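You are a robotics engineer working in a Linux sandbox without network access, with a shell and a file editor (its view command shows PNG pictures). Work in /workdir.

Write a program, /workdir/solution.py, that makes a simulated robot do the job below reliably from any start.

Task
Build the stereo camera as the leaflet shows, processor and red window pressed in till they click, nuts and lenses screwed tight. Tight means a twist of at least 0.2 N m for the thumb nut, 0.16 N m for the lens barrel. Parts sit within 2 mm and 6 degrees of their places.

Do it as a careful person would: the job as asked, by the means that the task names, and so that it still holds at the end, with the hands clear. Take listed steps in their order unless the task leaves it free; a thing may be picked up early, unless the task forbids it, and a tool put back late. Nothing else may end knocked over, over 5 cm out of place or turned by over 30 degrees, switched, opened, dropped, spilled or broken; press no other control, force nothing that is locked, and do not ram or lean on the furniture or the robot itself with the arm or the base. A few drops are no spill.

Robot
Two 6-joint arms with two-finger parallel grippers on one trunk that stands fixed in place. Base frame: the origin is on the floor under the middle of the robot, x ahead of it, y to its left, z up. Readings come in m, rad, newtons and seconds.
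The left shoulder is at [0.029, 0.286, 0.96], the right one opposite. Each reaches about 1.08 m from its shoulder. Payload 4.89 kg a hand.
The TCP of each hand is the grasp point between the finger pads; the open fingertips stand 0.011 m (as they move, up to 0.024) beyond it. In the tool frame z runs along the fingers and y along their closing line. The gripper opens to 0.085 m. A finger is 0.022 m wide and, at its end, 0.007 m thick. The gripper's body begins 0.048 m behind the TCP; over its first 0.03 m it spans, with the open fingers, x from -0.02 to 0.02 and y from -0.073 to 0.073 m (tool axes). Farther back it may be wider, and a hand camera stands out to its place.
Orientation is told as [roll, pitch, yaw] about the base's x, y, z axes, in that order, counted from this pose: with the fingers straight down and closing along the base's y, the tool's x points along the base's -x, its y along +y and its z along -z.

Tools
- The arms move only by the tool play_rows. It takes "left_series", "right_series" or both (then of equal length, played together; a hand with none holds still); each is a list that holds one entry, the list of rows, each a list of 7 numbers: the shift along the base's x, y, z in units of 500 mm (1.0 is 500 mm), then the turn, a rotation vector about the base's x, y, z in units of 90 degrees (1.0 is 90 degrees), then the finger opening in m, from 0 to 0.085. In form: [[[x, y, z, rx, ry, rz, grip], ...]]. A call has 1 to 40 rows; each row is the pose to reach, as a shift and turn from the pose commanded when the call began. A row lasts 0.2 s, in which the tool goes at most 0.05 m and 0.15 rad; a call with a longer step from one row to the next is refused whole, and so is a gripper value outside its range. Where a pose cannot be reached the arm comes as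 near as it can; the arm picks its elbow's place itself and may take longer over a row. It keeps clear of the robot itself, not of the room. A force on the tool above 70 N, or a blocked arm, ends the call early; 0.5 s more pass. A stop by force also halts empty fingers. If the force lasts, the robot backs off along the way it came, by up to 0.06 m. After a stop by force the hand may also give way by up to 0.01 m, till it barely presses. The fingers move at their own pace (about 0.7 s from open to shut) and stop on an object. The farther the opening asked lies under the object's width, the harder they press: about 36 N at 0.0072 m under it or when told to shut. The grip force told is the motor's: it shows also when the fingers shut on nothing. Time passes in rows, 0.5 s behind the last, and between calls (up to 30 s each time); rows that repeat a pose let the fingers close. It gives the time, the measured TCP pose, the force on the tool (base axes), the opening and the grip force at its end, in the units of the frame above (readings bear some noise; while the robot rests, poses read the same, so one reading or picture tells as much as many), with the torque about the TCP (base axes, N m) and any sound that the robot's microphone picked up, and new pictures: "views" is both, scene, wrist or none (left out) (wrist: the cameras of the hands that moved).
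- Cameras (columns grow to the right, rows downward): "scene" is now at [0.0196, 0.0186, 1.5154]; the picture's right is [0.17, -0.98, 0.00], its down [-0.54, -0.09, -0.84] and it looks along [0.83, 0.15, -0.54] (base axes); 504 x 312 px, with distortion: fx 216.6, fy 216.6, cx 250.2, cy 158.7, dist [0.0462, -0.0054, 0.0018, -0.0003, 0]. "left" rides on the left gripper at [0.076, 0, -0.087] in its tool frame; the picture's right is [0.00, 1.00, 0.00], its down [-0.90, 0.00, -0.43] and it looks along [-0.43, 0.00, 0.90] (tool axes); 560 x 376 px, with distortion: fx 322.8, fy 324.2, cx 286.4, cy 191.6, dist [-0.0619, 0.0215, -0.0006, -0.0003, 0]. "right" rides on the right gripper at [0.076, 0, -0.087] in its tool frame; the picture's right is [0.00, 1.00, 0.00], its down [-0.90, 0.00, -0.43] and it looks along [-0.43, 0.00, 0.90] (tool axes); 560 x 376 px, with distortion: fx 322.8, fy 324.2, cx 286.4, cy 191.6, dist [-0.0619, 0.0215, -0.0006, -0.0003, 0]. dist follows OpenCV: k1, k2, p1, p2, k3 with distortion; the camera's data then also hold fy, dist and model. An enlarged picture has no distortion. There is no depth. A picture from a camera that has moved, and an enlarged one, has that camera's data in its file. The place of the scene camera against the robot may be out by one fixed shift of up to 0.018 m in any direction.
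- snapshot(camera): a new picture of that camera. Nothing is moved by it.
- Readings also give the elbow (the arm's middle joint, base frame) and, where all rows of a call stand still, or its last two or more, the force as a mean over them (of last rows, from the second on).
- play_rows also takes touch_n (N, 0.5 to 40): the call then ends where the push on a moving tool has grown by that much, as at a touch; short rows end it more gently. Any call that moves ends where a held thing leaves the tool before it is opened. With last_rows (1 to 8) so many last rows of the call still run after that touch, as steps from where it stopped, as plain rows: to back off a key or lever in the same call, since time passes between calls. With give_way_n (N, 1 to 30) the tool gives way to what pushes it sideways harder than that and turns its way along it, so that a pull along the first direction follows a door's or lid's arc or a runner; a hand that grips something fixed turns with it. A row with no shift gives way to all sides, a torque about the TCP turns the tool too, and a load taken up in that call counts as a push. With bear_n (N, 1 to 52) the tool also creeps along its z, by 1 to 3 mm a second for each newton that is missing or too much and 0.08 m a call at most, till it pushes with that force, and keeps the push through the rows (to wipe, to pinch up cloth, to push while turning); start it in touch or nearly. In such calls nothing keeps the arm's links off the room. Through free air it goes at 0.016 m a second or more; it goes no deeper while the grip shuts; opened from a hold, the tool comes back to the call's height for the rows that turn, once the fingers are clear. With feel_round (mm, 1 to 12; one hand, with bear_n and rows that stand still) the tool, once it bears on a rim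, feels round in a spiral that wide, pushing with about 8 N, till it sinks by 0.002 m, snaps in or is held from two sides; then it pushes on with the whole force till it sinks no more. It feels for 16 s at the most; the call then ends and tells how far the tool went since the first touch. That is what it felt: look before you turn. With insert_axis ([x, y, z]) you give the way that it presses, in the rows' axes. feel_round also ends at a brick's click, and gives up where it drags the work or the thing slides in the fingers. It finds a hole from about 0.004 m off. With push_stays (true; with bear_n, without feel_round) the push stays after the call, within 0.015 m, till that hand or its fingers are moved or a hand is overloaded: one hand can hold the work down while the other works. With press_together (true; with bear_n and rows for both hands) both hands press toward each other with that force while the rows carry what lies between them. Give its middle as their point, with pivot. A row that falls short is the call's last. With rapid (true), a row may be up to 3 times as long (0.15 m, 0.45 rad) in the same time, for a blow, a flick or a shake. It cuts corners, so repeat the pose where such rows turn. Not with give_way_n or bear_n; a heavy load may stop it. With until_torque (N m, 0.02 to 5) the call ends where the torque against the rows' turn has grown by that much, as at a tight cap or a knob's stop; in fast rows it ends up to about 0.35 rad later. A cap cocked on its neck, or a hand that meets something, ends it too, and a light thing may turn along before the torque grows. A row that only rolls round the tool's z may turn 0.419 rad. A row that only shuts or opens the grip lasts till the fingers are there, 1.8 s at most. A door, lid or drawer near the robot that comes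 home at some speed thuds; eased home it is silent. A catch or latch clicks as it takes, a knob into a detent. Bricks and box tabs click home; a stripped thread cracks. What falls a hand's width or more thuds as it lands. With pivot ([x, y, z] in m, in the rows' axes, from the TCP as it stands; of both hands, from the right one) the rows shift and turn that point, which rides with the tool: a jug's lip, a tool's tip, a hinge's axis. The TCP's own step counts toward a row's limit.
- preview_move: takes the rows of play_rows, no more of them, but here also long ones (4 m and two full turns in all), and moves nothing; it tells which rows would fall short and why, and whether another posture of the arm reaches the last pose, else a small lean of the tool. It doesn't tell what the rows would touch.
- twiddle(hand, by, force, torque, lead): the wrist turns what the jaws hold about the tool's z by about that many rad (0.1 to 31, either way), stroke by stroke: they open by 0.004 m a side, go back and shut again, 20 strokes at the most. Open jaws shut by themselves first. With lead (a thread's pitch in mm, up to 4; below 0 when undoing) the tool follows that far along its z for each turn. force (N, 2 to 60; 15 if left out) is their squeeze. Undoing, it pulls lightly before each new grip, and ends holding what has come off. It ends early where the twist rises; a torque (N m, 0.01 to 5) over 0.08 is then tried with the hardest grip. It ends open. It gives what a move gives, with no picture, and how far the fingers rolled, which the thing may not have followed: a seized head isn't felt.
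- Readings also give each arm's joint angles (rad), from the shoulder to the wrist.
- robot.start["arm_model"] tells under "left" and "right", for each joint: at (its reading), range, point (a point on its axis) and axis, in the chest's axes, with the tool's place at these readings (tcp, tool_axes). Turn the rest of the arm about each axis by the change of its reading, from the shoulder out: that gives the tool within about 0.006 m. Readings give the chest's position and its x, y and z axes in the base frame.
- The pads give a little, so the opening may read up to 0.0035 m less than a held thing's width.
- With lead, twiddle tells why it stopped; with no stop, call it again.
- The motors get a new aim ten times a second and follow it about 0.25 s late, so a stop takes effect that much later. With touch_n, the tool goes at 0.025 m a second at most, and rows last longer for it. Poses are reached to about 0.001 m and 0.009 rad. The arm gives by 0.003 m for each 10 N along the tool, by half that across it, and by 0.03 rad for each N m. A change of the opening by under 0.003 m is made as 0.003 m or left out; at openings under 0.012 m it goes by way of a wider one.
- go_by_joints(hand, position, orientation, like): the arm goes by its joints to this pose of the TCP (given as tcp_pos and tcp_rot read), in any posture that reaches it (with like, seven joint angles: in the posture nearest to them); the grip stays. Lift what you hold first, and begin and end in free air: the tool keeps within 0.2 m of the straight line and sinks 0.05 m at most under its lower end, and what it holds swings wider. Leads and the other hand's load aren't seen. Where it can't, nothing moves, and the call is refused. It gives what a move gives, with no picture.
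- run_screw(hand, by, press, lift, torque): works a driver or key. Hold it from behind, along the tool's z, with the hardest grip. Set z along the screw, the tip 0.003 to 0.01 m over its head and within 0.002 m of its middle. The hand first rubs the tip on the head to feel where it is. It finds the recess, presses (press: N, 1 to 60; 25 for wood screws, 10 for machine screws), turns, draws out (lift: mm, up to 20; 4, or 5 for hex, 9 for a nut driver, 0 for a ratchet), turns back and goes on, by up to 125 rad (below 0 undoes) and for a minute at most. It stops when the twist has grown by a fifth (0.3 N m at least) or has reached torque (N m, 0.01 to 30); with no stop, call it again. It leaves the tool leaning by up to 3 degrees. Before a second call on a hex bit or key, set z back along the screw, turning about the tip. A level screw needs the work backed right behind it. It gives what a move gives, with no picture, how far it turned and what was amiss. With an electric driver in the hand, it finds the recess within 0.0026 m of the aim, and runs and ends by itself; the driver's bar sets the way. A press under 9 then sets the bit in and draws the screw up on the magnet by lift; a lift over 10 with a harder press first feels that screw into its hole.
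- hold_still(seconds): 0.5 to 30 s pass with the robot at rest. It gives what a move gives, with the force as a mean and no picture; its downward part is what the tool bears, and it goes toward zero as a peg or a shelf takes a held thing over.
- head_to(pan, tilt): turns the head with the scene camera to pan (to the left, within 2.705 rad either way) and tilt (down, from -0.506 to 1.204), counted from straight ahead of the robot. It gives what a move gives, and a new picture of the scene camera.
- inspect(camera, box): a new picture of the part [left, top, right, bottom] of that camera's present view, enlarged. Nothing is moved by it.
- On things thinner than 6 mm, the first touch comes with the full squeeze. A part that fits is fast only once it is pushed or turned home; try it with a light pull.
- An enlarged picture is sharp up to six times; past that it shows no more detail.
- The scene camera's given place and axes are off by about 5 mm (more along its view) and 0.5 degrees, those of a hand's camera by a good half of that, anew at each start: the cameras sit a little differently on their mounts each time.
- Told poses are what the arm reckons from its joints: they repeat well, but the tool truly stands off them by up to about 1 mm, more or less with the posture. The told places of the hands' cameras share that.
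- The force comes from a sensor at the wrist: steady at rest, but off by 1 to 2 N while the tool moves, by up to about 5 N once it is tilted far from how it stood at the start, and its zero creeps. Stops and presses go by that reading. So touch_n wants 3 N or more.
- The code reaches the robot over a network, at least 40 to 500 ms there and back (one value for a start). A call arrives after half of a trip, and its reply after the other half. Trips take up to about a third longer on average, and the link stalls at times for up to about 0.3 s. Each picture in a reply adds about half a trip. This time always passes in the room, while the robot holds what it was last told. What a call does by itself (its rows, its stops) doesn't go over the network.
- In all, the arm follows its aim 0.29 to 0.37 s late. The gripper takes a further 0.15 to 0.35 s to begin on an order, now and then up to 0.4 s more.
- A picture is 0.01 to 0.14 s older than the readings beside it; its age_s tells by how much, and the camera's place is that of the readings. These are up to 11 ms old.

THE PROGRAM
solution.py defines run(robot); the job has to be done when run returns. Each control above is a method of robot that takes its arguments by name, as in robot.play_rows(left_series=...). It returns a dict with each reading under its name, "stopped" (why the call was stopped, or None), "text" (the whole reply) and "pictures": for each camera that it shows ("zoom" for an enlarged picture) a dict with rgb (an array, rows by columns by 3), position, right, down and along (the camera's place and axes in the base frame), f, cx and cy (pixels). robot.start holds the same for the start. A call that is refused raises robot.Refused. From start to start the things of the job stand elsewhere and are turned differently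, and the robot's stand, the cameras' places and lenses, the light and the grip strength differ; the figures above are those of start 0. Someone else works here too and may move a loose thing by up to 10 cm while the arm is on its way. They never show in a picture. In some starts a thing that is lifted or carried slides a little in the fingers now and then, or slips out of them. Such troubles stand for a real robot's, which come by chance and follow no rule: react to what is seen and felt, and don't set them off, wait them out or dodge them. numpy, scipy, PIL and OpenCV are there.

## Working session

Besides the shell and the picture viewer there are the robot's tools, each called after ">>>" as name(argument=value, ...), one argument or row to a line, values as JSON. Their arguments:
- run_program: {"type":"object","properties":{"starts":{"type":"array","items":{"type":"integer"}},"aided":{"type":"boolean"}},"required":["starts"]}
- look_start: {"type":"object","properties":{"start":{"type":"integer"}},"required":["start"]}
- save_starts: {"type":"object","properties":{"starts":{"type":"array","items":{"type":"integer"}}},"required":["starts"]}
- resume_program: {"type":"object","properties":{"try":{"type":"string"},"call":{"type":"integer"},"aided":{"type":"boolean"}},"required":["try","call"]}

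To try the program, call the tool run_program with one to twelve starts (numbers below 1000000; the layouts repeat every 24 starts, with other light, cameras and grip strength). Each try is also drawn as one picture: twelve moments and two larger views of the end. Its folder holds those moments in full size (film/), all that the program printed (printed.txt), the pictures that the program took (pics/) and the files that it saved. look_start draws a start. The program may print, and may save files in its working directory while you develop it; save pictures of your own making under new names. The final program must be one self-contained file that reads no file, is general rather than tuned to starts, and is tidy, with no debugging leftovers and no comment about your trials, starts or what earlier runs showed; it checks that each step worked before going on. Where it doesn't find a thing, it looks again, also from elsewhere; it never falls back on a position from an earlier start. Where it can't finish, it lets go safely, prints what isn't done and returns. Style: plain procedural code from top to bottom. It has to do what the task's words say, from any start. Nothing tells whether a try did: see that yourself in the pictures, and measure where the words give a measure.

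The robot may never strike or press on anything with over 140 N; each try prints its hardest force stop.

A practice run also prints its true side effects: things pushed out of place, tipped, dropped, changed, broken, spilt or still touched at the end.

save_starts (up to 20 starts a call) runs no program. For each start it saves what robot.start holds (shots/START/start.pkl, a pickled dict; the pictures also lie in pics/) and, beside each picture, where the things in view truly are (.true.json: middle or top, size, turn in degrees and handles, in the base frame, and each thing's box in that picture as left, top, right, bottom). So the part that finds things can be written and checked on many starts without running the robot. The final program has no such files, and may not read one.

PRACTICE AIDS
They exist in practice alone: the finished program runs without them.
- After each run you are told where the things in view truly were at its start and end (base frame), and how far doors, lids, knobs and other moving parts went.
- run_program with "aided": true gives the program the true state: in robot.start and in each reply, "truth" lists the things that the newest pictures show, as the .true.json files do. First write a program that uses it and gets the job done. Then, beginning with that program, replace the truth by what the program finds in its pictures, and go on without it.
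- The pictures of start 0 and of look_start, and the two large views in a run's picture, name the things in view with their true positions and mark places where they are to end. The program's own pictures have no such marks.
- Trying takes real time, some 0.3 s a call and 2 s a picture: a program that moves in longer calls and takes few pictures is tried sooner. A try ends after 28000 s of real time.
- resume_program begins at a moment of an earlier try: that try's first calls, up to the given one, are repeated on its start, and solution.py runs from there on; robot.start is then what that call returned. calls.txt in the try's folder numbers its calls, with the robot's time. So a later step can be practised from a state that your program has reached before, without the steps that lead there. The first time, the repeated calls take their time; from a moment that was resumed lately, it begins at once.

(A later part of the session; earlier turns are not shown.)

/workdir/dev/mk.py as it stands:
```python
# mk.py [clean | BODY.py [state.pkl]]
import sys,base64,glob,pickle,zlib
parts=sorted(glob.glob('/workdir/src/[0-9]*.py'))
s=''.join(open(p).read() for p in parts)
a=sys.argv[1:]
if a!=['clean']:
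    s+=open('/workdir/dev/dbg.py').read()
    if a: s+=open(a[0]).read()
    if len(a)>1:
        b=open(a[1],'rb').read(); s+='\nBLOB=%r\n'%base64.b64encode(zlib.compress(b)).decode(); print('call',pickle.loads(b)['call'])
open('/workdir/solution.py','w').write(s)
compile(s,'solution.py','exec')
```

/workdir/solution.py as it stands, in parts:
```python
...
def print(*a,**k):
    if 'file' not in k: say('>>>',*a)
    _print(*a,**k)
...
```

```bash
cd /workdir && python3 dev/margins.py 061; for r in 059_start174 061_start197 061_start198; do echo $r; awk '/=== step 9/,/=== step 10/' runs/$r/trace.txt | grep -v "route\|pick" | cut -c1-230 | tail -9; done
```

```text
061_start190 l99 r00 found 13 | low  | off  | stuck {} | press {} | strokes [8, 7, 5, 5]
061_start191 l98 r00 found 13 | low  | off  | stuck {'proj1': 1} | press {} | strokes [7, 8, 5, 5]
061_start192 l98 r00 found 13 | low  | off  | stuck {} | press {} | strokes [7, 7, 5, 5]
061_start193 l00 r00 found 13 | low boar3:boar.04#36 | off  | stuck {} | press {} | strokes [8, 7, 5, 5]
061_start194 l99 r99 found 13 | low proc0:proc.00#14 cove6:cove.58#64 | off  | stuck {} | press {} | strokes [7, 7, 5, 5]
061_start195 l94 l00 r99 found 13 | low nut8:nut.03#78 | off  | stuck {} | press {} | strokes [7, 7, 5, 5]
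061_start196 l00 r00 found 13 | low  | off  | stuck {'boar2': 1} | press {} | strokes [7, 7, 5, 5]
061_start197 l99 r97 found 13 | low filt4:filt.00#43 | off  | stuck {} | press {} | strokes [8, 7, 5, 5]
061_start198 l00 r98 found 13 | low  | off  | stuck {} | press {} | strokes [7, 8, 5, 5]
061_start199 l97 r00 found 13 | low nut8:plat.60#91 nut8:plat.60#93 | off  | stuck {} | press {} | strokes [7, 7, 5, 5]
061_start200 l99 r00 found 13 | low  | off  | stuck {'boar3': 1, 'cove6': 1} | press {} | strokes [7, 7, 5, 5]
061_start201 l92 l99 r00 found 13 | low  | off  | stuck {} | press {} | strokes [7, 8, 5, 5]
059_start174
[ 885 c444]    truth []
[ 893 c447]       right {'touch_n': 3} p [783.1   0.5 819.1] F [-0.6  0.8  0.6] T [-0.1  -0.07 -0.01] gap 0.0/30 row 9 (right hand): the force on the tool changed by as much as was a snap
stopped in row 9 (right hand): the  roll 0.99
[ 896 c448]       right {'bear_n': 20} p [783.2   0.6 818.9] F [-4.9 -1.9 18.8] T [-0.11  0.09  0.  ] gap 0.0/30    roll 0.98
[ 897 c449] confirm ('window', 37.9)
[ 901 c452]    see 94 cover share 0.94 n 300 d [ 0.28  0.4  -0.24] [-0.08 -0.18  0.  ] at [783.31  17.76 749.76]
[ 901 c453]    see 95 window share 1.00 n 87 d [0.9  0.59 0.38] [-0.08  0.06 -0.  ] at [783.75   0.93 778.1 ]
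[ 901 c453]    truth []
[ 901 c453] === step 10 lens 55
061_start197
[ 900 c491]    truth []
[ 907 c494]       left {'touch_n': 3} p [815.5  48.5 820. ] F [0.2 0.8 1.3] T [-0.1   0.07  0.02] gap 0.0/15 row 8 (left hand): the force on the tool changed by as much as was as snap
stopped in row 8 (left hand): the  roll -0.79
[ 910 c495]       left {'bear_n': 20} p [815.6  48.4 819.8] F [-4.8  3.2 20.6] T [-0.08  0.21  0.02] gap 0.0/15    roll -0.79
[ 911 c496] confirm ('window', 37.9)
[ 914 c499]    see 95 cover share 0.97 n 299 d [-0.22 -0.25  0.29] [-0.    0.14 -0.01] at [819.2   31.17 750.29]
[ 914 c500]    see 96 window share 1.00 n 87 d [ 0.57 -0.19  0.47] [ 0. -0.  0.] at [815.43  48.29 778.62]
[ 914 c500]    truth []
[ 914 c500] === step 10 lens 55
061_start198
[ 940 c479]    see 91 window share 1.00 n 87 d [0.15 0.46 0.21] [-0.11  0.07  0.  ] at [784.42  -1.83 779.36]
[ 940 c479]    truth []
[ 948 c482]       right {'touch_n': 3} p [784.7  -1.4 819.5] F [ 0.1 -0.7  1.2] T [ 0.05  0.01 -0.01] gap 0.0/15 row 10 (right hand): the force on the tool changed by as much as was    roll 0.98
[ 951 c483]       right {'bear_n': 20} p [785.1  -1.1 818.2] F [-4.4 -2.6 18.8] T [-0.05  0.12 -0.02] gap 0.0/15  snap  roll 0.98
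[ 952 c484] confirm ('window', 37.9)
[ 956 c487]    see 92 cover share 0.96 n 299 d [-0.5   0.25  0.08] [-0.03 -0.09  0.  ] at [784.5   16.26 750.08]
[ 956 c488]    see 93 window share 1.00 n 87 d [0.26 0.19 0.13] [-0.04  0.06  0.  ] at [784.95  -1.37 778.14]
[ 956 c488]    truth []
[ 956 c488] === step 10 lens 55
```

```bash
cd /workdir && python3 dev/mk.py clean && wc -l solution.py && awk 'length>120' solution.py | wc -l; sed -n 1,95p src/10_models.py; sed -n 200,230p src/10_models.py; cat src/20_vision.py; python3 -m pyflakes solution.py 2>&1 | head; grep -n -i "open(\|pickle\|truth\|debug\|import " solution.py
```

```text
1741 solution.py
0
# ---------------------------------------------------------------- What the parts look like
# An edge is sampled as rows of five vectors: the point, the edge's direction, the way out of the
# part, the way it has to face the camera to be seen, and the tint that is stronger inside than outside.

ANY = np.zeros(3)
LIGHT = np.ones(3) / 3
DARK = -LIGHT
RED = np.array([1, -1, 0])
GOLD = np.array([0.7, 0.3, -1])
GREEN = np.array([-1, 1.5, -0.7])
BLUE = np.array([-1, -0.2, 1.1])
PURPLE = np.array([0.4, -1.1, 0.6])
VIOLET = np.array([-0.3, -0.9, 1])
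GREY = np.array([1.2, -1.4, 0.5])
REDDER, GREENER, BLUER = np.eye(3)
NEAR, FAR = 1, -1


def ring(radius, z, tint, at=(0, 0), side=0, hole=False):
    count = int(np.clip(5 * radius, 20, 60))
    angles = (np.arange(count) + 0.5) * 2 * pi / count
    radial = np.column_stack([np.cos(angles), np.sin(angles), np.zeros(count)])
    out = -radial if hole else radial
    return np.stack([radial * radius + [*at, z], np.cross(Z, radial), out, side * out, np.tile(tint, (count, 1))], 1)


def stripe(radius, low, high, tint):
    """The two borders of a band around a part."""
    edges = np.stack([ring(radius, z, tint, side=NEAR) for z in (low, high)])
    edges[0, :, 2], edges[1, :, 2] = -Z, Z
    return np.concatenate(edges)


def line(start, end, out, tint, side=0, step=2.0):
    start, end = np.array(start, float), np.array(end, float)
    length = norm(end - start)
    count = max(2, round(length / step))
    points = start + np.outer((np.arange(count) + 0.5) / count, end - start)
    vectors = (end - start) / length, out, side * out, tint
    return np.stack([points, *(np.tile(vector, (count, 1)) for vector in vectors)], 1)


def rectangle(sx, sy, z, tint, at=(0, 0), side=0, step=2.0, trim=1.0):
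    lines = []
    for out, along, across, length in ((X, Y, sx, sy), (-X, Y, sx, sy), (Y, X, sy, sx), (-Y, X, sy, sx)):
        middle, half = [*at, z] + out * across / 2, along * (length / 2 - trim)
        lines.append(line(middle - half, middle + half, out, tint, side, step))
    return np.concatenate(lines)


def plate_edges():
    edges = [rectangle(257.7, 57, 9, GREY, step=4, trim=3),
             ring(10.48, 17.2, DARK, (18, 0), FAR), ring(10.48, 10, DARK, (18, 0), NEAR),
             rectangle(18, 32, 11.25, DARK, (-19, 0), FAR), rectangle(18, 32, 10, DARK, (-19, 0), NEAR)]
    for s in (1, -1):
        edges += [rectangle(30.3, 30.3, 11.1, VIOLET, (55 * s, 0), FAR, trim=3),
                  rectangle(30.3, 30.3, 10, DARK, (55 * s, 0), NEAR, trim=3)]
        for z, side in ((10, NEAR), (16.35, FAR)):
            edges += [line((13.7 * s - 19, -10, z), (13.7 * s - 19, 10, z), s * X, DARK, side),
                      line((-24, 21.7 * s, z), (-14, 21.7 * s, z), s * Y, DARK, side)]
    return edges


def plate_solids():
    solids = [block(258, 58, 0, 9), drum(10.5, 9, 17.2, (18, 0))]
    for s in (1, -1):
        solids += [drum(3, 9, 24, (113 * s, 0)), block(2.2, 23, 9, 16.3, (12.6 * s - 19, 0)),
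                   block(13, 2.2, 9, 16.3, (-19, 20.6 * s))]
        solids += [drum(1.5, 9, 18, (x + 16.5 * s, 16.5 * s)) for x in (55, -55)]
    return solids


def processor_edges():
    edges = [rectangle(22, 37.8, z, PURPLE, side=side, step=1.3) for z, side in ((1.6, FAR), (0, NEAR))]
    for s in (1, -1):
        edges.append(line((7.84 * s, -11, 18.15), (7.84 * s, 11, 18.15), s * X, PURPLE, FAR))
        edges += [line((fin - 0.4, 13 * s, 18.15), (fin + 0.4, 13 * s, 18.15), s * Y, PURPLE, FAR)
                  for fin in 3.57 * np.arange(-2, 3)]
    return edges


def cover_edges():
    edges = [rectangle(160.2, 53.4, 27.9, BLUE, side=FAR, step=5, trim=4),
             rectangle(159.2, 52.3, 0, BLUE, side=NEAR, step=5, trim=4)]
    for x, outer, inner, top in ((55, 16.74, 12.6, 34.5), (-55, 16.74, 12.6, 34.5), (18, 10.94, 7.18, 31.5)):
        edges += [ring(outer, top, REDDER, (x, 0)), ring(inner, top - 0.6, REDDER, (x, 0), NEAR, hole=True),
                  ring(inner + 0.4, top, REDDER, (x, 0), FAR, hole=True)]
    for s in (1, -1):
        edges.append(ring(3.53, 4.3, BLUER, (113 * s, 0), hole=True))
        for z, side in ((4.3, FAR), (0, NEAR)):
            edges.append(line((127 * s, -12, z), (127 * s, 12, z), s * X, BLUE, side))
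            edges += [line((90 * s, 13.9 * t, z), (125 * s, 13.9 * t, z), t * Y, BLUE, side, 3) for t in (1, -1)]
    return edges


                  line((10.95, s * (inner + 6.58), tip - 33), (10.95, s * (inner + 6.58), tip - 13), s * Y, LIGHT),
                  line((-10.95, s * inner, tip - 36), (-10.95, s * inner, tip - 8), -s * Y, DARK),
                  line((-4, s * inner, tip), (4, s * inner, tip), -s * Y, DARK, step=1.3),
                  line((9.5, s * (inner + 1.5), tip - 1.28), (9.5, s * (inner + 5.8), tip - 1.28), Z, DARK, step=0.5),
                  line((10.95, s * (inner + 2.2), tip - 37.4), (10.95, s * (inner + 5.8), tip - 37.4), -Z, LIGHT,
                       step=0.7)]
    return np.concatenate(edges)


def finger_boxes(opening):
    """The fingers and their knuckles, as boxes from corner to corner in the tool's frame."""
    tip, inner = tip_reach(opening), opening / 2
    return [((-width, s * inner, tip - back), (width, s * (inner + thick), tip - front))
            for width, thick, front, back in ((11, 6.5, 0, 6.5), (11, 13, 6.5, 38), (14, 27, 38, 65)) for s in (1, -1)]


BODY_BOXES = [((-20, -73, -78), (20, 73, -48)), ((-45, -45, -200), (45, 45, -78)), ((40, -30, -130), (100, 30, -72)),
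              ((-60, -60, -310), (60, 60, -200))]


# ---------------------------------------------------------------- Measuring a part by its edges

def project(view, points):
    """Where points show in a view, and how far off they are."""
    seen = carry(inv(view["pose"]), points)
    depth = np.maximum(seen[..., 2], 1.0)
    return view["centre"] + view["f"] * seen[..., :2] / depth[..., None], depth


def sample(image, at):
    return cv2.remap(image, at.astype(np.float32), None, cv2.INTER_LINEAR, borderMode=cv2.BORDER_REPLICATE)


def outline(edges, pose, view):
    """Where the edges show in a view, and the outward normal of each there."""
    at, along, out = (project(view, carry(pose, edges[:, 0] + step))[0]
                      for step in (0, 0.1 * edges[:, 1], 0.1 * edges[:, 2]))
    normal = (along - at)[:, ::-1] * [1, -1]
    normal *= (np.sign(np.sum(normal * (out - at), 1)) / (norm(normal, axis=1) + 1e-12))[:, None]
    return at, normal


def in_sight(edges, pose, view, solids):
    """The edges that face the camera, lie in the picture and are not behind one of the solids."""
    points, eye = carry(pose, edges[:, 0]), view["pose"][:3, 3]
    rays = (eye - points) @ pose[:3, :3]
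    facing = np.sum(edges[:, 3] * rays, 1) > 0.03 * norm(rays, axis=1)
    at = project(view, points)[0]
    inside = np.all((at > 6) & (at < np.array(view["image"].shape[1::-1]) - 7), 1)
    return edges[(facing | ~edges[:, 3].any(1)) & inside & ~hidden(points, eye, solids)]


def strength(change, edges):
    """How well a change of colour from outside to inside speaks for each edge."""
    return np.where(edges[:, 4].any(1), np.einsum("snc,nc->sn", change, edges[:, 4]), norm(change, axis=2) / 1.7)


def search(sights, poses, shifts, grain):
    """Of these poses, each moved by each shift, the one whose edges agree best with the views, and its score."""
    scores = np.tile(-0.3 * norm(shifts, axis=1), (len(poses), 1))
    for view, edges in sights:
        scale = view["f"] / project(view, carry(poses[0], edges[:, 0].mean(0)))[1]
        image = cv2.GaussianBlur(view["image"], (0, 0), max(0.4 * grain * scale, 0.3))
        for score, pose in zip(scores, poses):
            across = outline(edges, pose, view)[1] * max(0.7 * grain * scale, 1)
            at = project(view, carry(pose, edges[:, 0]) + shifts[:, None])[0]
            change = sample(image, at - across) - sample(image, at + across)
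            score += np.sum(np.tanh(strength(change, edges) / 25) - 0.4, 1)
    best_pose, best_shift = np.unravel_index(scores.argmax(), scores.shape)
    return frame(shifts[best_shift]) @ poses[best_pose], scores.max()


def match(view, edges, pose, reach):
    """Looks across each edge for its step in the picture: gives the points, their pixels and their normals."""
    at, normal = outline(edges, pose, view)
    span = reach * view["f"] / np.median(project(view, carry(pose, edges[:, 0]))[1])
    steps = 0.5 * np.arange(-int(2 * span) - 5, int(2 * span) + 6)
    profiles = sample(view["image"], at + steps[:, None, None] * normal)
    slope = strength(-8 * gaussian_filter1d(profiles, 2.0, axis=0, order=1, mode="nearest"), edges).T
    before, here, after = slope[:, :-2], slope[:, 1:-1], slope[:, 2:]
    merit = np.where((here >= before) & (here > after), here, 0) * np.exp(-0.5 * (steps[1:-1] / (0.8 * span + 1)) ** 2)
    offset = steps[1:-1] + 0.25 * (before - after) / np.minimum(before - 2 * here + after, -1e-9)
    offset = np.take_along_axis(offset, merit.argmax(1)[:, None], 1)
    found = merit.max(1) > np.where(edges[:, 4].any(1), 3, 6)
    return edges[found, 0], (at + offset * normal)[found], normal[found]


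def fit(sights, pose, slack, prior):
    """Fits the pose to the views, within the slack (three shifts, three turns) of the prior one.
    Gives the pose and the share of the edges that were found where it puts them."""
    slack = np.array(slack, float)
    pixel = max(project(view, pose[:3, 3])[1] / view["f"] for view, _ in sights)
    tolerance = max(0.3, 0.9 * pixel)
    for reach in tolerance * np.array([5, 3.3, 2, 1.3]):
        matches = [(view, *match(view, edges, pose, reach)) for view, edges in sights]
        for _ in range(4):
            slopes, misses = [], []
            for view, points, pixels, normals in matches:
                to_camera = inv(view["pose"]) @ pose
                seen = carry(to_camera, points)
                ray = seen[:, :2] / seen[:, 2:]
                misses.append(np.sum((ray - (pixels - view["centre"]) / view["f"]) * normals, 1) * seen[:, 2])
                push = np.column_stack([normals, -np.sum(normals * ray, 1)]) @ to_camera[:3, :3]
                slopes.append(np.hstack([push, np.cross(points, push)]))
            slopes, misses = np.concatenate(slopes), np.concatenate(misses)
            weighted = slopes.T / (tolerance * (1 + (misses / max(reach / 4, 0.3)) ** 2)) ** 2
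            step = np.linalg.solve(weighted @ slopes + np.diag(slack ** -2),
                                   -weighted @ misses - twist(inv(prior) @ pose) / slack ** 2)
            pose = pose @ frame(step[:3], step[3:])
    return pose, np.sum(np.abs(misses) < tolerance) / sum(len(edges) for _, edges in sights)


python3.13: No module named pyflakes
5:from functools import cache
7:import cv2
8:import numpy as np
9:from numpy import pi
10:from numpy.linalg import inv, norm
11:from scipy.ndimage import binary_dilation, gaussian_filter1d
12:from scipy.sparse.csgraph import shortest_path
13:from scipy.spatial.transform import Rotation
1223:def in_the_open(x, y, height):
1229:    cross(hand, in_the_open(470, 430 * SIDES[hand], 230) @ DOWN)
1244:    place = in_the_open(np.clip(x, 400, 820), np.clip(y, -520, 520), height)
```

```bash
cd /workdir && wc -l src/*.py && grep "^def " solution.py | cut -d'(' -f1 | sort | uniq -d; python3 - <<'E'
import ast,re,builtins
s=open('solution.py').read(); t=ast.parse(s)
top=set()
for n in t.body:
    if isinstance(n,(ast.FunctionDef,ast.ClassDef)): top.add(n.name)
    elif isinstance(n,ast.Assign):
        for x in n.targets:
            top|={y.id for y in ast.walk(x) if isinstance(y,ast.Name)}
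    elif isinstance(n,(ast.Import,ast.ImportFrom)): top|={a.asname or a.name for a in n.names}
loads=[n.id for n in ast.walk(t) if isinstance(n,ast.Name) and isinstance(n.ctx,ast.Load)]
print('unused',[n for n in top if n not in loads])
for f in [n for n in t.body if isinstance(n,ast.FunctionDef)]:
    st={n.id for n in ast.walk(f) if isinstance(n,ast.Name) and isinstance(n.ctx,ast.Store)}|{a.arg for n in ast.walk(f) if isinstance(n,ast.arguments) for a in n.args+([n.vararg] if n.vararg else [])+([n.kwarg] if n.kwarg else [])}|{n.name for n in ast.walk(f) if isinstance(n,ast.ExceptHandler)}
    ld={n.id for n in ast.walk(f) if isinstance(n,ast.Name) and isinstance(n.ctx,ast.Load)}
    if (st-ld)-{'_',None}: print(f.name,'unused locals',(st-ld)-{'_'})
    if ld-st-top-set(dir(builtins)): print(f.name,'undefined',ld-st-top-set(dir(builtins)))
E
grep -n -B1 -A1 "^# ----" solution.py | grep -c "^[0-9]*-$"; cat dev/mk.py
```

```text
  123 src/00_head.py
  219 src/10_models.py
   92 src/20_vision.py
  127 src/30_arm.py
  183 src/40_look.py
  226 src/45_survey.py
  340 src/50_plan.py
  147 src/60_handle.py
  284 src/70_build.py
 1741 total
unused ['run']
search unused locals {'score'}
27
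# mk.py [clean | BODY.py [state.pkl]]
import sys,base64,glob,pickle,zlib
parts=sorted(glob.glob('/workdir/src/[0-9]*.py'))
s=''.join(open(p).read() for p in parts)
a=sys.argv[1:]
if a!=['clean']:
    s+=open('/workdir/dev/dbg.py').read()
    if a: s+=open(a[0]).read()
    if len(a)>1:
        b=open(a[1],'rb').read(); s+='\nBLOB=%r\n'%base64.b64encode(zlib.compress(b)).decode(); print('call',pickle.loads(b)['call'])
open('/workdir/solution.py','w').write(s)
compile(s,'solution.py','exec')
```

>>> run_program(
  starts=[202,203,204,205,206,207,208,209,210,211,212,213],
)

```text
start 202: the program ran to its end; ended at 1461 s after 769 calls; force stops 0; side effects: none; picture: runs/062_start202/film.png
truly, at the start (base frame, m): back plate middle [0.815, 0.171, 0.752], turned -79.0 degrees; sensor board middle [0.634, 0.364, 0.747], turned 169.0 degrees; filter cell middle [0.928, 0.246, 0.747], turned -26.0 degrees; sensor board middle [0.919, -0.203, 0.747], turned -161.0 degrees; filter cell middle [0.642, 0.025, 0.747], turned 67.0 degrees; dot projector middle [0.762, -0.289, 0.752], turned -68.0 degrees; front cover middle [0.996, -0.021, 0.757], turned 92.0 degrees; processor module middle [0.685, 0.128, 0.749], turned 140.0 degrees; thumb nut middle [0.932, 0.161, 0.747], turned -136.0 degrees; thumb nut middle [0.793, -0.135, 0.747], turned -124.0 degrees; projector window middle [0.914, 0.018, 0.748], turned 9.0 degrees; lens barrel middle [0.795, 0.458, 0.756], turned -75.0 degrees; lens barrel middle [0.772, -0.01, 0.756], turned 162.0 degrees
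truly, at the end (base frame, m): back plate middle [0.813, 0.173, 0.752], turned -82.0 degrees; sensor board middle [0.821, 0.119, 0.759], turned 97.0 degrees; filter cell middle [0.807, 0.227, 0.768], turned -33.0 degrees; sensor board middle [0.806, 0.227, 0.759], turned 98.0 degrees; filter cell middle [0.821, 0.119, 0.768], turned 60.0 degrees; front cover middle [0.814, 0.174, 0.767], turned -82.0 degrees; processor module middle [0.811, 0.192, 0.762], turned 97.0 degrees; thumb nut middle [0.828, 0.061, 0.762], turned 161.0 degrees; thumb nut middle [0.799, 0.285, 0.762], turned -178.0 degrees; projector window middle [0.816, 0.156, 0.786], turned -43.0 degrees; lens barrel middle [0.821, 0.119, 0.796], turned -97.0 degrees; lens barrel middle [0.807, 0.228, 0.796], turned 166.0 degrees
Setback: the sensor board has slid in the fingers
Setback: the filter cell slipped out of the fingers
Setback: the front cover slipped out of the fingers
Setback: the lens barrel has slid in the fingers
The stereo camera is built.

start 203: the program ran to its end; ended at 1375 s after 591 calls; force stops 0; side effects: none; picture: runs/062_start203/film.png
truly, at the start (base frame, m): back plate middle [0.817, 0.009, 0.752], turned 95.0 degrees; sensor board middle [0.648, 0.089, 0.747], turned 161.0 degrees; filter cell middle [0.632, 0.245, 0.747], turned 123.0 degrees; sensor board middle [0.807, -0.234, 0.747], turned 165.0 degrees; filter cell middle [0.639, -0.307, 0.747], turned 171.0 degrees; dot projector middle [0.637, -0.382, 0.752], turned -58.0 degrees; front cover middle [0.916, -0.102, 0.757], turned -89.0 degrees; processor module middle [0.718, 0.299, 0.749], turned -140.0 degrees; thumb nut middle [0.773, 0.249, 0.747], turned -78.0 degrees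; thumb nut middle [0.743, -0.066, 0.747], turned 20.0 degrees; lens barrel middle [0.855, 0.218, 0.756], turned 178.0 degrees; lens barrel middle [0.788, -0.432, 0.756], turned 107.0 degrees
truly, at the end (base frame, m): back plate middle [0.811, 0.009, 0.752], turned 83.0 degrees; sensor board middle [0.818, 0.064, 0.759], turned 83.0 degrees; filter cell middle [0.818, 0.064, 0.768], turned 71.0 degrees; sensor board middle [0.804, -0.045, 0.759], turned 83.0 degrees; front cover middle [0.812, 0.009, 0.767], turned 83.0 degrees; processor module middle [0.809, -0.01, 0.762], turned -98.0 degrees; thumb nut middle [0.825, 0.121, 0.762], turned -165.0 degrees; thumb nut middle [0.797, -0.103, 0.762], turned -20.0 degrees; projector window middle [0.814, 0.027, 0.786], turned -41.0 degrees; lens barrel middle [0.819, 0.064, 0.796], turned 161.0 degrees; lens barrel middle [0.805, -0.045, 0.796], turned 135.0 degrees; wooden sleeve middle [0.815, 0.645, 0.808], turned -90.0 degrees
Setback: the front cover slipped out of the fingers
The stereo camera is built.

start 204: the program ran to its end; ended at 1338 s after 594 calls; force stops 0; side effects: none; picture: runs/062_start204/film.png
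truly, at the start (base frame, m): back plate middle [0.772, 0.184, 0.752], turned 55.0 degrees; sensor board middle [0.708, 0.447, 0.747], turned -69.0 degrees; sensor board middle [0.792, -0.132, 0.747], turned 114.0 degrees; filter cell middle [0.615, 0.359, 0.747], turned 68.0 degrees; dot projector middle [0.754, -0.063, 0.752], turned 2.0 degrees; front cover middle [0.929, 0.207, 0.757], turned 94.0 degrees; processor module middle [0.662, 0.372, 0.749], turned 142.0 degrees; thumb nut middle [0.633, 0.282, 0.747], turned 151.0 degrees; thumb nut middle [0.932, -0.071, 0.747], turned 140.0 degrees; projector window middle [1.006, -0.147, 0.748], turned -109.0 degrees; lens barrel middle [0.771, 0.365, 0.756], turned -55.0 degrees; lens barrel middle [0.852, 0.013, 0.756], turned 126.0 degrees
truly, at the end (base frame, m): back plate middle [0.768, 0.184, 0.752], turned 52.0 degrees; sensor board middle [0.802, 0.228, 0.759], turned -128.0 degrees; sensor board middle [0.733, 0.141, 0.759], turned -128.0 degrees; filter cell middle [0.734, 0.141, 0.768], turned 78.0 degrees; dot projector middle [0.779, 0.198, 0.762], turned 76.0 degrees; front cover middle [0.768, 0.185, 0.767], turned 52.0 degrees; processor module middle [0.756, 0.169, 0.762], turned 52.0 degrees; thumb nut middle [0.838, 0.273, 0.762], turned 149.0 degrees; thumb nut middle [0.698, 0.096, 0.762], turned 143.0 degrees; projector window middle [0.779, 0.199, 0.786], turned -58.0 degrees; lens barrel middle [0.802, 0.228, 0.796], turned -56.0 degrees; lens barrel middle [0.734, 0.141, 0.796], turned 138.0 degrees
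Setback: the dot projector slipped out of the fingers
The stereo camera is built.

start 205: the program ran to its end; ended at 1502 s after 764 calls; force stops 0; side effects: none; picture: runs/062_start205/film.png
truly, at the start (base frame, m): back plate middle [0.814, 0.065, 0.752], turned -86.0 degrees; sensor board middle [0.795, 0.325, 0.747], turned -179.0 degrees; filter cell middle [0.763, 0.422, 0.747], turned 75.0 degrees; sensor board middle [0.707, -0.21, 0.747], turned -63.0 degrees; filter cell middle [0.81, -0.131, 0.747], turned 50.0 degrees; dot projector middle [0.927, -0.261, 0.752], turned -89.0 degrees; front cover middle [0.916, 0.139, 0.757], turned -83.0 degrees; processor module middle [0.711, 0.105, 0.749], turned 108.0 degrees; thumb nut middle [0.759, 0.247, 0.747], turned -145.0 degrees; thumb nut middle [0.887, -0.046, 0.747], turned 20.0 degrees; projector window middle [0.992, -0.18, 0.748], turned 108.0 degrees; lens barrel middle [0.976, -0.101, 0.756], turned 164.0 degrees; lens barrel middle [0.866, -0.279, 0.756], turned -127.0 degrees
truly, at the end (base frame, m): back plate middle [0.816, 0.066, 0.752], turned -100.0 degrees; sensor board middle [0.806, 0.012, 0.759], turned 80.0 degrees; filter cell middle [0.806, 0.012, 0.768], turned 5.0 degrees; filter cell middle [0.827, 0.121, 0.768], turned 41.0 degrees; front cover middle [0.816, 0.066, 0.767], turned -100.0 degrees; processor module middle [0.82, 0.085, 0.762], turned 79.0 degrees; thumb nut middle [0.796, -0.045, 0.762], turned 104.0 degrees; thumb nut middle [0.837, 0.177, 0.762], turned -11.0 degrees; projector window middle [0.813, 0.048, 0.786], turned 165.0 degrees; lens barrel middle [0.826, 0.12, 0.796], turned 160.0 degrees; lens barrel middle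 [0.806, 0.012, 0.796], turned -132.0 degrees
Setback: the thumb nut is not where it was
Setback: the red window slipped out of the fingers
Setback: the lens barrel does not go into its place
The stereo camera is built.

start 206: the program ran to its end; ended at 1560 s after 653 calls; force stops 0; side effects: none; picture: runs/062_start206/film.png
truly, at the start (base frame, m): back plate middle [0.862, 0.236, 0.752], turned 38.0 degrees; sensor board middle [1.043, 0.22, 0.747], turned 123.0 degrees; filter cell middle [0.655, 0.281, 0.747], turned -180.0 degrees; sensor board middle [0.687, 0.06, 0.747], turned 134.0 degrees; filter cell middle [0.717, 0.191, 0.747], turned -141.0 degrees; dot projector middle [0.546, 0.201, 0.752], turned 44.0 degrees; front cover middle [0.876, 0.079, 0.757], turned 33.0 degrees; processor module middle [0.902, 0.483, 0.749], turned -96.0 degrees; thumb nut middle [0.935, 0.397, 0.747], turned -179.0 degrees; thumb nut middle [0.763, -0.104, 0.747], turned 16.0 degrees; projector window middle [0.602, 0.158, 0.748], turned 64.0 degrees; lens barrel middle [0.808, 0.344, 0.756], turned 158.0 degrees; lens barrel middle [0.455, -0.073, 0.756], turned -145.0 degrees; leaflet middle [1.035, -0.047, 0.873], turned -130.0 degrees
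truly, at the end (base frame, m): back plate middle [0.573, 0.001, 0.752], turned -57.0 degrees; sensor board middle [0.543, 0.047, 0.759], turned 123.0 degrees; filter cell middle [0.603, -0.046, 0.768], turned 152.0 degrees; sensor board middle [0.603, -0.046, 0.759], turned 123.0 degrees; filter cell middle [0.543, 0.047, 0.768], turned -168.0 degrees; dot projector middle [0.583, -0.014, 0.762], turned 0.0 degrees; front cover middle [0.573, 0.001, 0.767], turned -58.0 degrees; thumb nut middle [0.512, 0.096, 0.762], turned 128.0 degrees; thumb nut middle [0.634, -0.094, 0.762], turned -18.0 degrees; projector window middle [0.583, -0.015, 0.786], turned 36.0 degrees; lens barrel middle [0.544, 0.047, 0.796], turned 135.0 degrees; lens barrel middle [0.603, -0.046, 0.796], turned -137.0 degrees
Setback: the processor slipped out of the fingers
Setback: the sensor board slipped out of the fingers
Setback: the lens barrel slipped out of the fingers
The stereo camera is built.

start 207: the program ran to its end; ended at 1212 s after 624 calls; force stops 0; side effects: none; picture: runs/062_start207/film.png
truly, at the start (base frame, m): back plate middle [0.89, -0.144, 0.752], turned -1.0 degrees; sensor board middle [0.823, 0.153, 0.747], turned 138.0 degrees; filter cell middle [0.7, 0.08, 0.747], turned -157.0 degrees; sensor board middle [0.78, 0.037, 0.747], turned 3.0 degrees; dot projector middle [0.776, -0.054, 0.752], turned 176.0 degrees; front cover middle [0.92, 0.209, 0.757], turned -84.0 degrees; processor module middle [0.717, 0.246, 0.749], turned 109.0 degrees; thumb nut middle [0.77, 0.375, 0.747], turned -65.0 degrees; thumb nut middle [0.695, -0.322, 0.747], turned -57.0 degrees; projector window middle [0.815, -0.253, 0.748], turned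 -135.0 degrees; lens barrel middle [0.807, 0.444, 0.756], turned -69.0 degrees; lens barrel middle [0.654, -0.155, 0.756], turned 73.0 degrees
truly, at the end (base frame, m): back plate middle [0.773, -0.15, 0.752], turned -32.0 degrees; sensor board middle [0.726, -0.121, 0.759], turned 148.0 degrees; filter cell middle [0.819, -0.18, 0.768], turned 170.0 degrees; sensor board middle [0.819, -0.18, 0.759], turned -32.0 degrees; dot projector middle [0.788, -0.159, 0.762], turned 130.0 degrees; front cover middle [0.773, -0.15, 0.767], turned -32.0 degrees; processor module middle [0.756, -0.14, 0.762], turned 148.0 degrees; thumb nut middle [0.677, -0.09, 0.762], turned -117.0 degrees; thumb nut middle [0.868, -0.21, 0.762], turned -82.0 degrees; projector window middle [0.788, -0.16, 0.786], turned -152.0 degrees; lens barrel middle [0.726, -0.121, 0.796], turned -103.0 degrees; lens barrel middle [0.819, -0.18, 0.796], turned 61.0 degrees
Setback: the thumb nut is not where it was
Setback: the lens barrel has slid in the fingers
The stereo camera is built.

start 208: the program ran to its end; ended at 1213 s after 645 calls; force stops 0; side effects: none; picture: runs/062_start208/film.png
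truly, at the start (base frame, m): back plate middle [0.835, 0.16, 0.752], turned -87.0 degrees; sensor board middle [0.999, 0.298, 0.747], turned -13.0 degrees; filter cell middle [0.633, 0.117, 0.747], turned -174.0 degrees; sensor board middle [0.755, 0.065, 0.747], turned -153.0 degrees; filter cell middle [0.736, -0.017, 0.747], turned 97.0 degrees; dot projector middle [0.702, 0.049, 0.752], turned -61.0 degrees; front cover middle [0.915, 0.145, 0.757], turned -90.0 degrees; processor module middle [0.815, 0.341, 0.749], turned -62.0 degrees; thumb nut middle [0.756, 0.128, 0.747], turned 68.0 degrees; thumb nut middle [0.648, -0.046, 0.747], turned 36.0 degrees; projector window middle [0.764, 0.195, 0.748], turned 78.0 degrees; lens barrel middle [0.979, 0.219, 0.756], turned 14.0 degrees; lens barrel middle [0.889, -0.157, 0.756], turned -138.0 degrees
truly, at the end (base frame, m): back plate middle [0.835, 0.161, 0.752], turned -92.0 degrees; sensor board middle [0.837, 0.216, 0.759], turned -92.0 degrees; filter cell middle [0.833, 0.106, 0.768], turned 155.0 degrees; sensor board middle [0.833, 0.106, 0.759], turned 88.0 degrees; filter cell middle [0.837, 0.216, 0.768], turned 94.0 degrees; dot projector middle [0.834, 0.143, 0.762], turned -138.0 degrees; front cover middle [0.835, 0.161, 0.767], turned -92.0 degrees; processor module middle [0.836, 0.18, 0.762], turned -92.0 degrees; thumb nut middle [0.839, 0.274, 0.762], turned 59.0 degrees; thumb nut middle [0.831, 0.048, 0.762], turned -21.0 degrees; projector window middle [0.835, 0.143, 0.786], turned 17.0 degrees; lens barrel middle [0.833, 0.106, 0.796], turned 2.0 degrees; lens barrel middle [0.837, 0.216, 0.796], turned -135.0 degrees
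Setback: the thumb nut slipped out of the fingers
The stereo camera is built.

start 209: the program ran to its end; ended at 1312 s after 701 calls; force stops 0; side effects: none; picture: runs/062_start209/film.png
truly, at the start (base frame, m): back plate middle [0.764, 0.121, 0.752], turned -94.0 degrees; sensor board middle [0.96, 0.233, 0.747], turned 88.0 degrees; filter cell middle [0.689, 0.255, 0.747], turned 116.0 degrees; sensor board middle [0.684, -0.108, 0.747], turned 102.0 degrees; filter cell middle [0.85, -0.148, 0.747], turned 125.0 degrees; dot projector middle [0.767, -0.138, 0.752], turned -125.0 degrees; front cover middle [0.865, 0.162, 0.757], turned -97.0 degrees; processor module middle [0.763, 0.341, 0.749], turned 48.0 degrees; thumb nut middle [0.819, 0.361, 0.747], turned 3.0 degrees; thumb nut middle [0.944, 0.14, 0.747], turned 141.0 degrees; projector window middle [0.803, -0.195, 0.748], turned -115.0 degrees; lens barrel middle [0.691, 0.346, 0.756], turned 30.0 degrees; lens barrel middle [0.658, 0.106, 0.756], turned -134.0 degrees
truly, at the end (base frame, m): back plate middle [0.762, 0.121, 0.752], turned -93.0 degrees; sensor board middle [0.765, 0.177, 0.759], turned 87.0 degrees; filter cell middle [0.76, 0.066, 0.768], turned 69.0 degrees; front cover middle [0.763, 0.121, 0.767], turned -93.0 degrees; processor module middle [0.763, 0.14, 0.762], turned 87.0 degrees; thumb nut middle [0.757, 0.008, 0.762], turned -81.0 degrees; thumb nut middle [0.768, 0.234, 0.762], turned 132.0 degrees; projector window middle [0.762, 0.103, 0.786], turned 32.0 degrees; lens barrel middle [0.765, 0.176, 0.796], turned 33.0 degrees; lens barrel middle [0.76, 0.066, 0.796], turned -136.0 degrees
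Setback: the sensor board is not where it was
Setback: the sensor board has slid in the fingers
Setback: the red window slipped out of the fingers
Setback: the red window slipped out of the fingers
The stereo camera is built.

start 210: the program ran to its end; ended at 1118 s after 616 calls; force stops 0; side effects: none; picture: runs/062_start210/film.png
truly, at the start (base frame, m): back plate middle [0.806, 0.006, 0.752], turned 91.0 degrees; sensor board middle [0.667, 0.11, 0.747], turned 135.0 degrees; filter cell middle [0.856, 0.33, 0.747], turned 18.0 degrees; sensor board middle [0.854, -0.178, 0.747], turned -109.0 degrees; filter cell middle [0.841, -0.384, 0.747], turned -14.0 degrees; front cover middle [0.936, 0.093, 0.757], turned 64.0 degrees; processor module middle [0.715, 0.337, 0.749], turned -169.0 degrees; thumb nut middle [0.788, 0.184, 0.747], turned 92.0 degrees; thumb nut middle [0.735, -0.253, 0.747], turned -94.0 degrees; projector window middle [0.706, -0.44, 0.748], turned -26.0 degrees; lens barrel middle [0.713, 0.227, 0.756], turned -20.0 degrees; lens barrel middle [0.786, -0.256, 0.756], turned -180.0 degrees
truly, at the end (base frame, m): back plate middle [0.806, 0.007, 0.752], turned 91.0 degrees; sensor board middle [0.806, 0.062, 0.759], turned 91.0 degrees; filter cell middle [0.806, 0.063, 0.768], turned -27.0 degrees; sensor board middle [0.806, -0.048, 0.759], turned -89.0 degrees; front cover middle [0.806, 0.007, 0.767], turned 91.0 degrees; processor module middle [0.806, -0.012, 0.762], turned -89.0 degrees; thumb nut middle [0.805, 0.12, 0.762], turned 19.0 degrees; thumb nut middle [0.807, -0.106, 0.762], turned -114.0 degrees; projector window middle [0.806, 0.025, 0.786], turned 65.0 degrees; lens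 barrel middle [0.805, 0.062, 0.796], turned -28.0 degrees; lens barrel middle [0.806, -0.048, 0.796], turned -156.0 degrees; wooden sleeve middle [0.815, 0.645, 0.808], turned -90.0 degrees
The stereo camera is built.

start 211: the program ran to its end; ended at 1209 s after 641 calls; force stops 0; side effects: none; picture: runs/062_start211/film.png
truly, at the start (base frame, m): back plate middle [0.832, 0.088, 0.752], turned -89.0 degrees; sensor board middle [0.808, 0.283, 0.747], turned -163.0 degrees; filter cell middle [0.66, 0.17, 0.747], turned -178.0 degrees; sensor board middle [0.756, -0.246, 0.747], turned 143.0 degrees; filter cell middle [0.943, -0.094, 0.747], turned -163.0 degrees; dot projector middle [0.713, -0.042, 0.752], turned 166.0 degrees; front cover middle [0.932, 0.151, 0.757], turned -92.0 degrees; processor module middle [0.706, 0.393, 0.749], turned -142.0 degrees; thumb nut middle [0.837, 0.433, 0.747], turned -45.0 degrees; thumb nut middle [0.685, 0.111, 0.747], turned 117.0 degrees; projector window middle [0.95, -0.211, 0.748], turned -119.0 degrees; lens barrel middle [0.646, 0.424, 0.756], turned 68.0 degrees; lens barrel middle [0.786, -0.099, 0.756], turned 10.0 degrees
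truly, at the end (base frame, m): back plate middle [0.832, 0.088, 0.752], turned -91.0 degrees; sensor board middle [0.832, 0.034, 0.759], turned 89.0 degrees; filter cell middle [0.833, 0.034, 0.768], turned 151.0 degrees; filter cell middle [0.833, 0.143, 0.768], turned -164.0 degrees; dot projector middle [0.832, 0.071, 0.762], turned 105.0 degrees; front cover middle [0.833, 0.088, 0.767], turned -91.0 degrees; processor module middle [0.833, 0.107, 0.762], turned -91.0 degrees; thumb nut middle [0.834, 0.201, 0.762], turned -76.0 degrees; thumb nut middle [0.831, -0.025, 0.762], turned 124.0 degrees; projector window middle [0.832, 0.07, 0.786], turned -165.0 degrees; lens barrel middle [0.832, 0.033, 0.796], turned 44.0 degrees; lens barrel middle [0.833, 0.143, 0.796], turned 31.0 degrees
The stereo camera is built.

start 212: the program ran to its end; ended at 1153 s after 597 calls; force stops 0; side effects: none; picture: runs/062_start212/film.png
truly, at the start (base frame, m): back plate middle [0.784, -0.061, 0.752], turned 92.0 degrees; sensor board middle [0.671, -0.066, 0.747], turned -134.0 degrees; filter cell middle [0.998, 0.198, 0.747], turned -41.0 degrees; sensor board middle [0.835, -0.262, 0.747], turned 149.0 degrees; filter cell middle [0.718, 0.014, 0.747], turned 16.0 degrees; dot projector middle [0.812, -0.404, 0.752], turned 59.0 degrees; front cover middle [0.911, 0.07, 0.757], turned -92.0 degrees; processor module middle [0.713, 0.233, 0.749], turned 134.0 degrees; thumb nut middle [0.661, -0.142, 0.747], turned 70.0 degrees; projector window middle [0.664, -0.212, 0.748], turned 59.0 degrees; lens barrel middle [0.682, 0.418, 0.756], turned 34.0 degrees; lens barrel middle [0.866, -0.118, 0.756], turned 51.0 degrees
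truly, at the end (base frame, m): back plate middle [0.785, -0.062, 0.752], turned 92.0 degrees; sensor board middle [0.787, -0.116, 0.759], turned -88.0 degrees; filter cell middle [0.788, -0.116, 0.768], turned -54.0 degrees; sensor board middle [0.783, -0.006, 0.759], turned 92.0 degrees; filter cell middle [0.783, -0.006, 0.768], turned -11.0 degrees; front cover middle [0.786, -0.062, 0.767], turned 92.0 degrees; processor module middle [0.786, -0.081, 0.762], turned 92.0 degrees; thumb nut middle [0.789, -0.175, 0.762], turned -150.0 degrees; thumb nut middle [0.782, 0.051, 0.762], turned 21.0 degrees; projector window middle [0.785, -0.044, 0.786], turned 121.0 degrees; lens barrel middle [0.784, -0.007, 0.796], turned 14.0 degrees; lens barrel middle [0.788, -0.117, 0.796], turned 57.0 degrees
The stereo camera is built.

start 213: the program ran to its end; ended at 1258 s after 640 calls; force stops 0; side effects: none; picture: runs/062_start213/film.png
truly, at the start (base frame, m): back plate middle [0.795, 0.045, 0.752], turned -90.0 degrees; sensor board middle [0.851, 0.24, 0.747], turned -21.0 degrees; filter cell middle [0.709, -0.063, 0.747], turned 110.0 degrees; sensor board middle [0.688, 0.03, 0.747], turned -179.0 degrees; filter cell middle [0.714, 0.185, 0.747], turned 158.0 degrees; dot projector middle [0.737, 0.083, 0.752], turned -47.0 degrees; front cover middle [0.925, -0.114, 0.757], turned -108.0 degrees; processor module middle [0.647, -0.042, 0.749], turned 89.0 degrees; thumb nut middle [0.841, 0.375, 0.747], turned 73.0 degrees; thumb nut middle [0.702, -0.161, 0.747], turned -133.0 degrees; projector window middle [0.74, -0.221, 0.748], turned -173.0 degrees; lens barrel middle [0.931, 0.06, 0.756], turned -151.0 degrees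; lens barrel middle [0.732, -0.374, 0.756], turned 132.0 degrees
truly, at the end (base frame, m): back plate middle [0.796, 0.045, 0.752], turned -91.0 degrees; sensor board middle [0.795, -0.01, 0.759], turned -91.0 degrees; filter cell middle [0.797, 0.101, 0.768], turned 124.0 degrees; sensor board middle [0.797, 0.101, 0.759], turned 89.0 degrees; filter cell middle [0.795, -0.01, 0.768], turned 127.0 degrees; dot projector middle [0.796, 0.028, 0.762], turned -123.0 degrees; front cover middle [0.796, 0.045, 0.767], turned -91.0 degrees; processor module middle [0.796, 0.064, 0.762], turned 89.0 degrees; thumb nut middle [0.797, 0.158, 0.762], turned 56.0 degrees; thumb nut middle [0.794, -0.068, 0.762], turned -107.0 degrees; projector window middle [0.796, 0.027, 0.786], turned -115.0 degrees; lens barrel middle [0.797, 0.1, 0.796], turned -145.0 degrees; lens barrel middle [0.795, -0.01, 0.796], turned 155.0 degrees
Setback: the sensor board slipped out of the fingers
Setback: the lens barrel slipped out of the fingers
The stereo camera is built.
```

```bash
cd /workdir && cp solution.py dev/solution_v3.py && ls runs/062_start205/pics/*.png | wc -l && python3 - <<'E'
import cv2,glob,numpy as np,json
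fs=sorted(glob.glob('runs/062_start205/pics/*_zoom.png'))
sel=fs[-42:]
ims=[]
for f in sel:
    im=cv2.resize(cv2.imread(f),(252,168)); cv2.putText(im,f.split('/')[-1][:3],(3,16),0,0.55,(0,255,255),2); ims.append(im)
cv2.imwrite('pics/m1.png',np.vstack([np.hstack(ims[i:i+7]) for i in range(0,42,7)]))
E
```

```text
178
```

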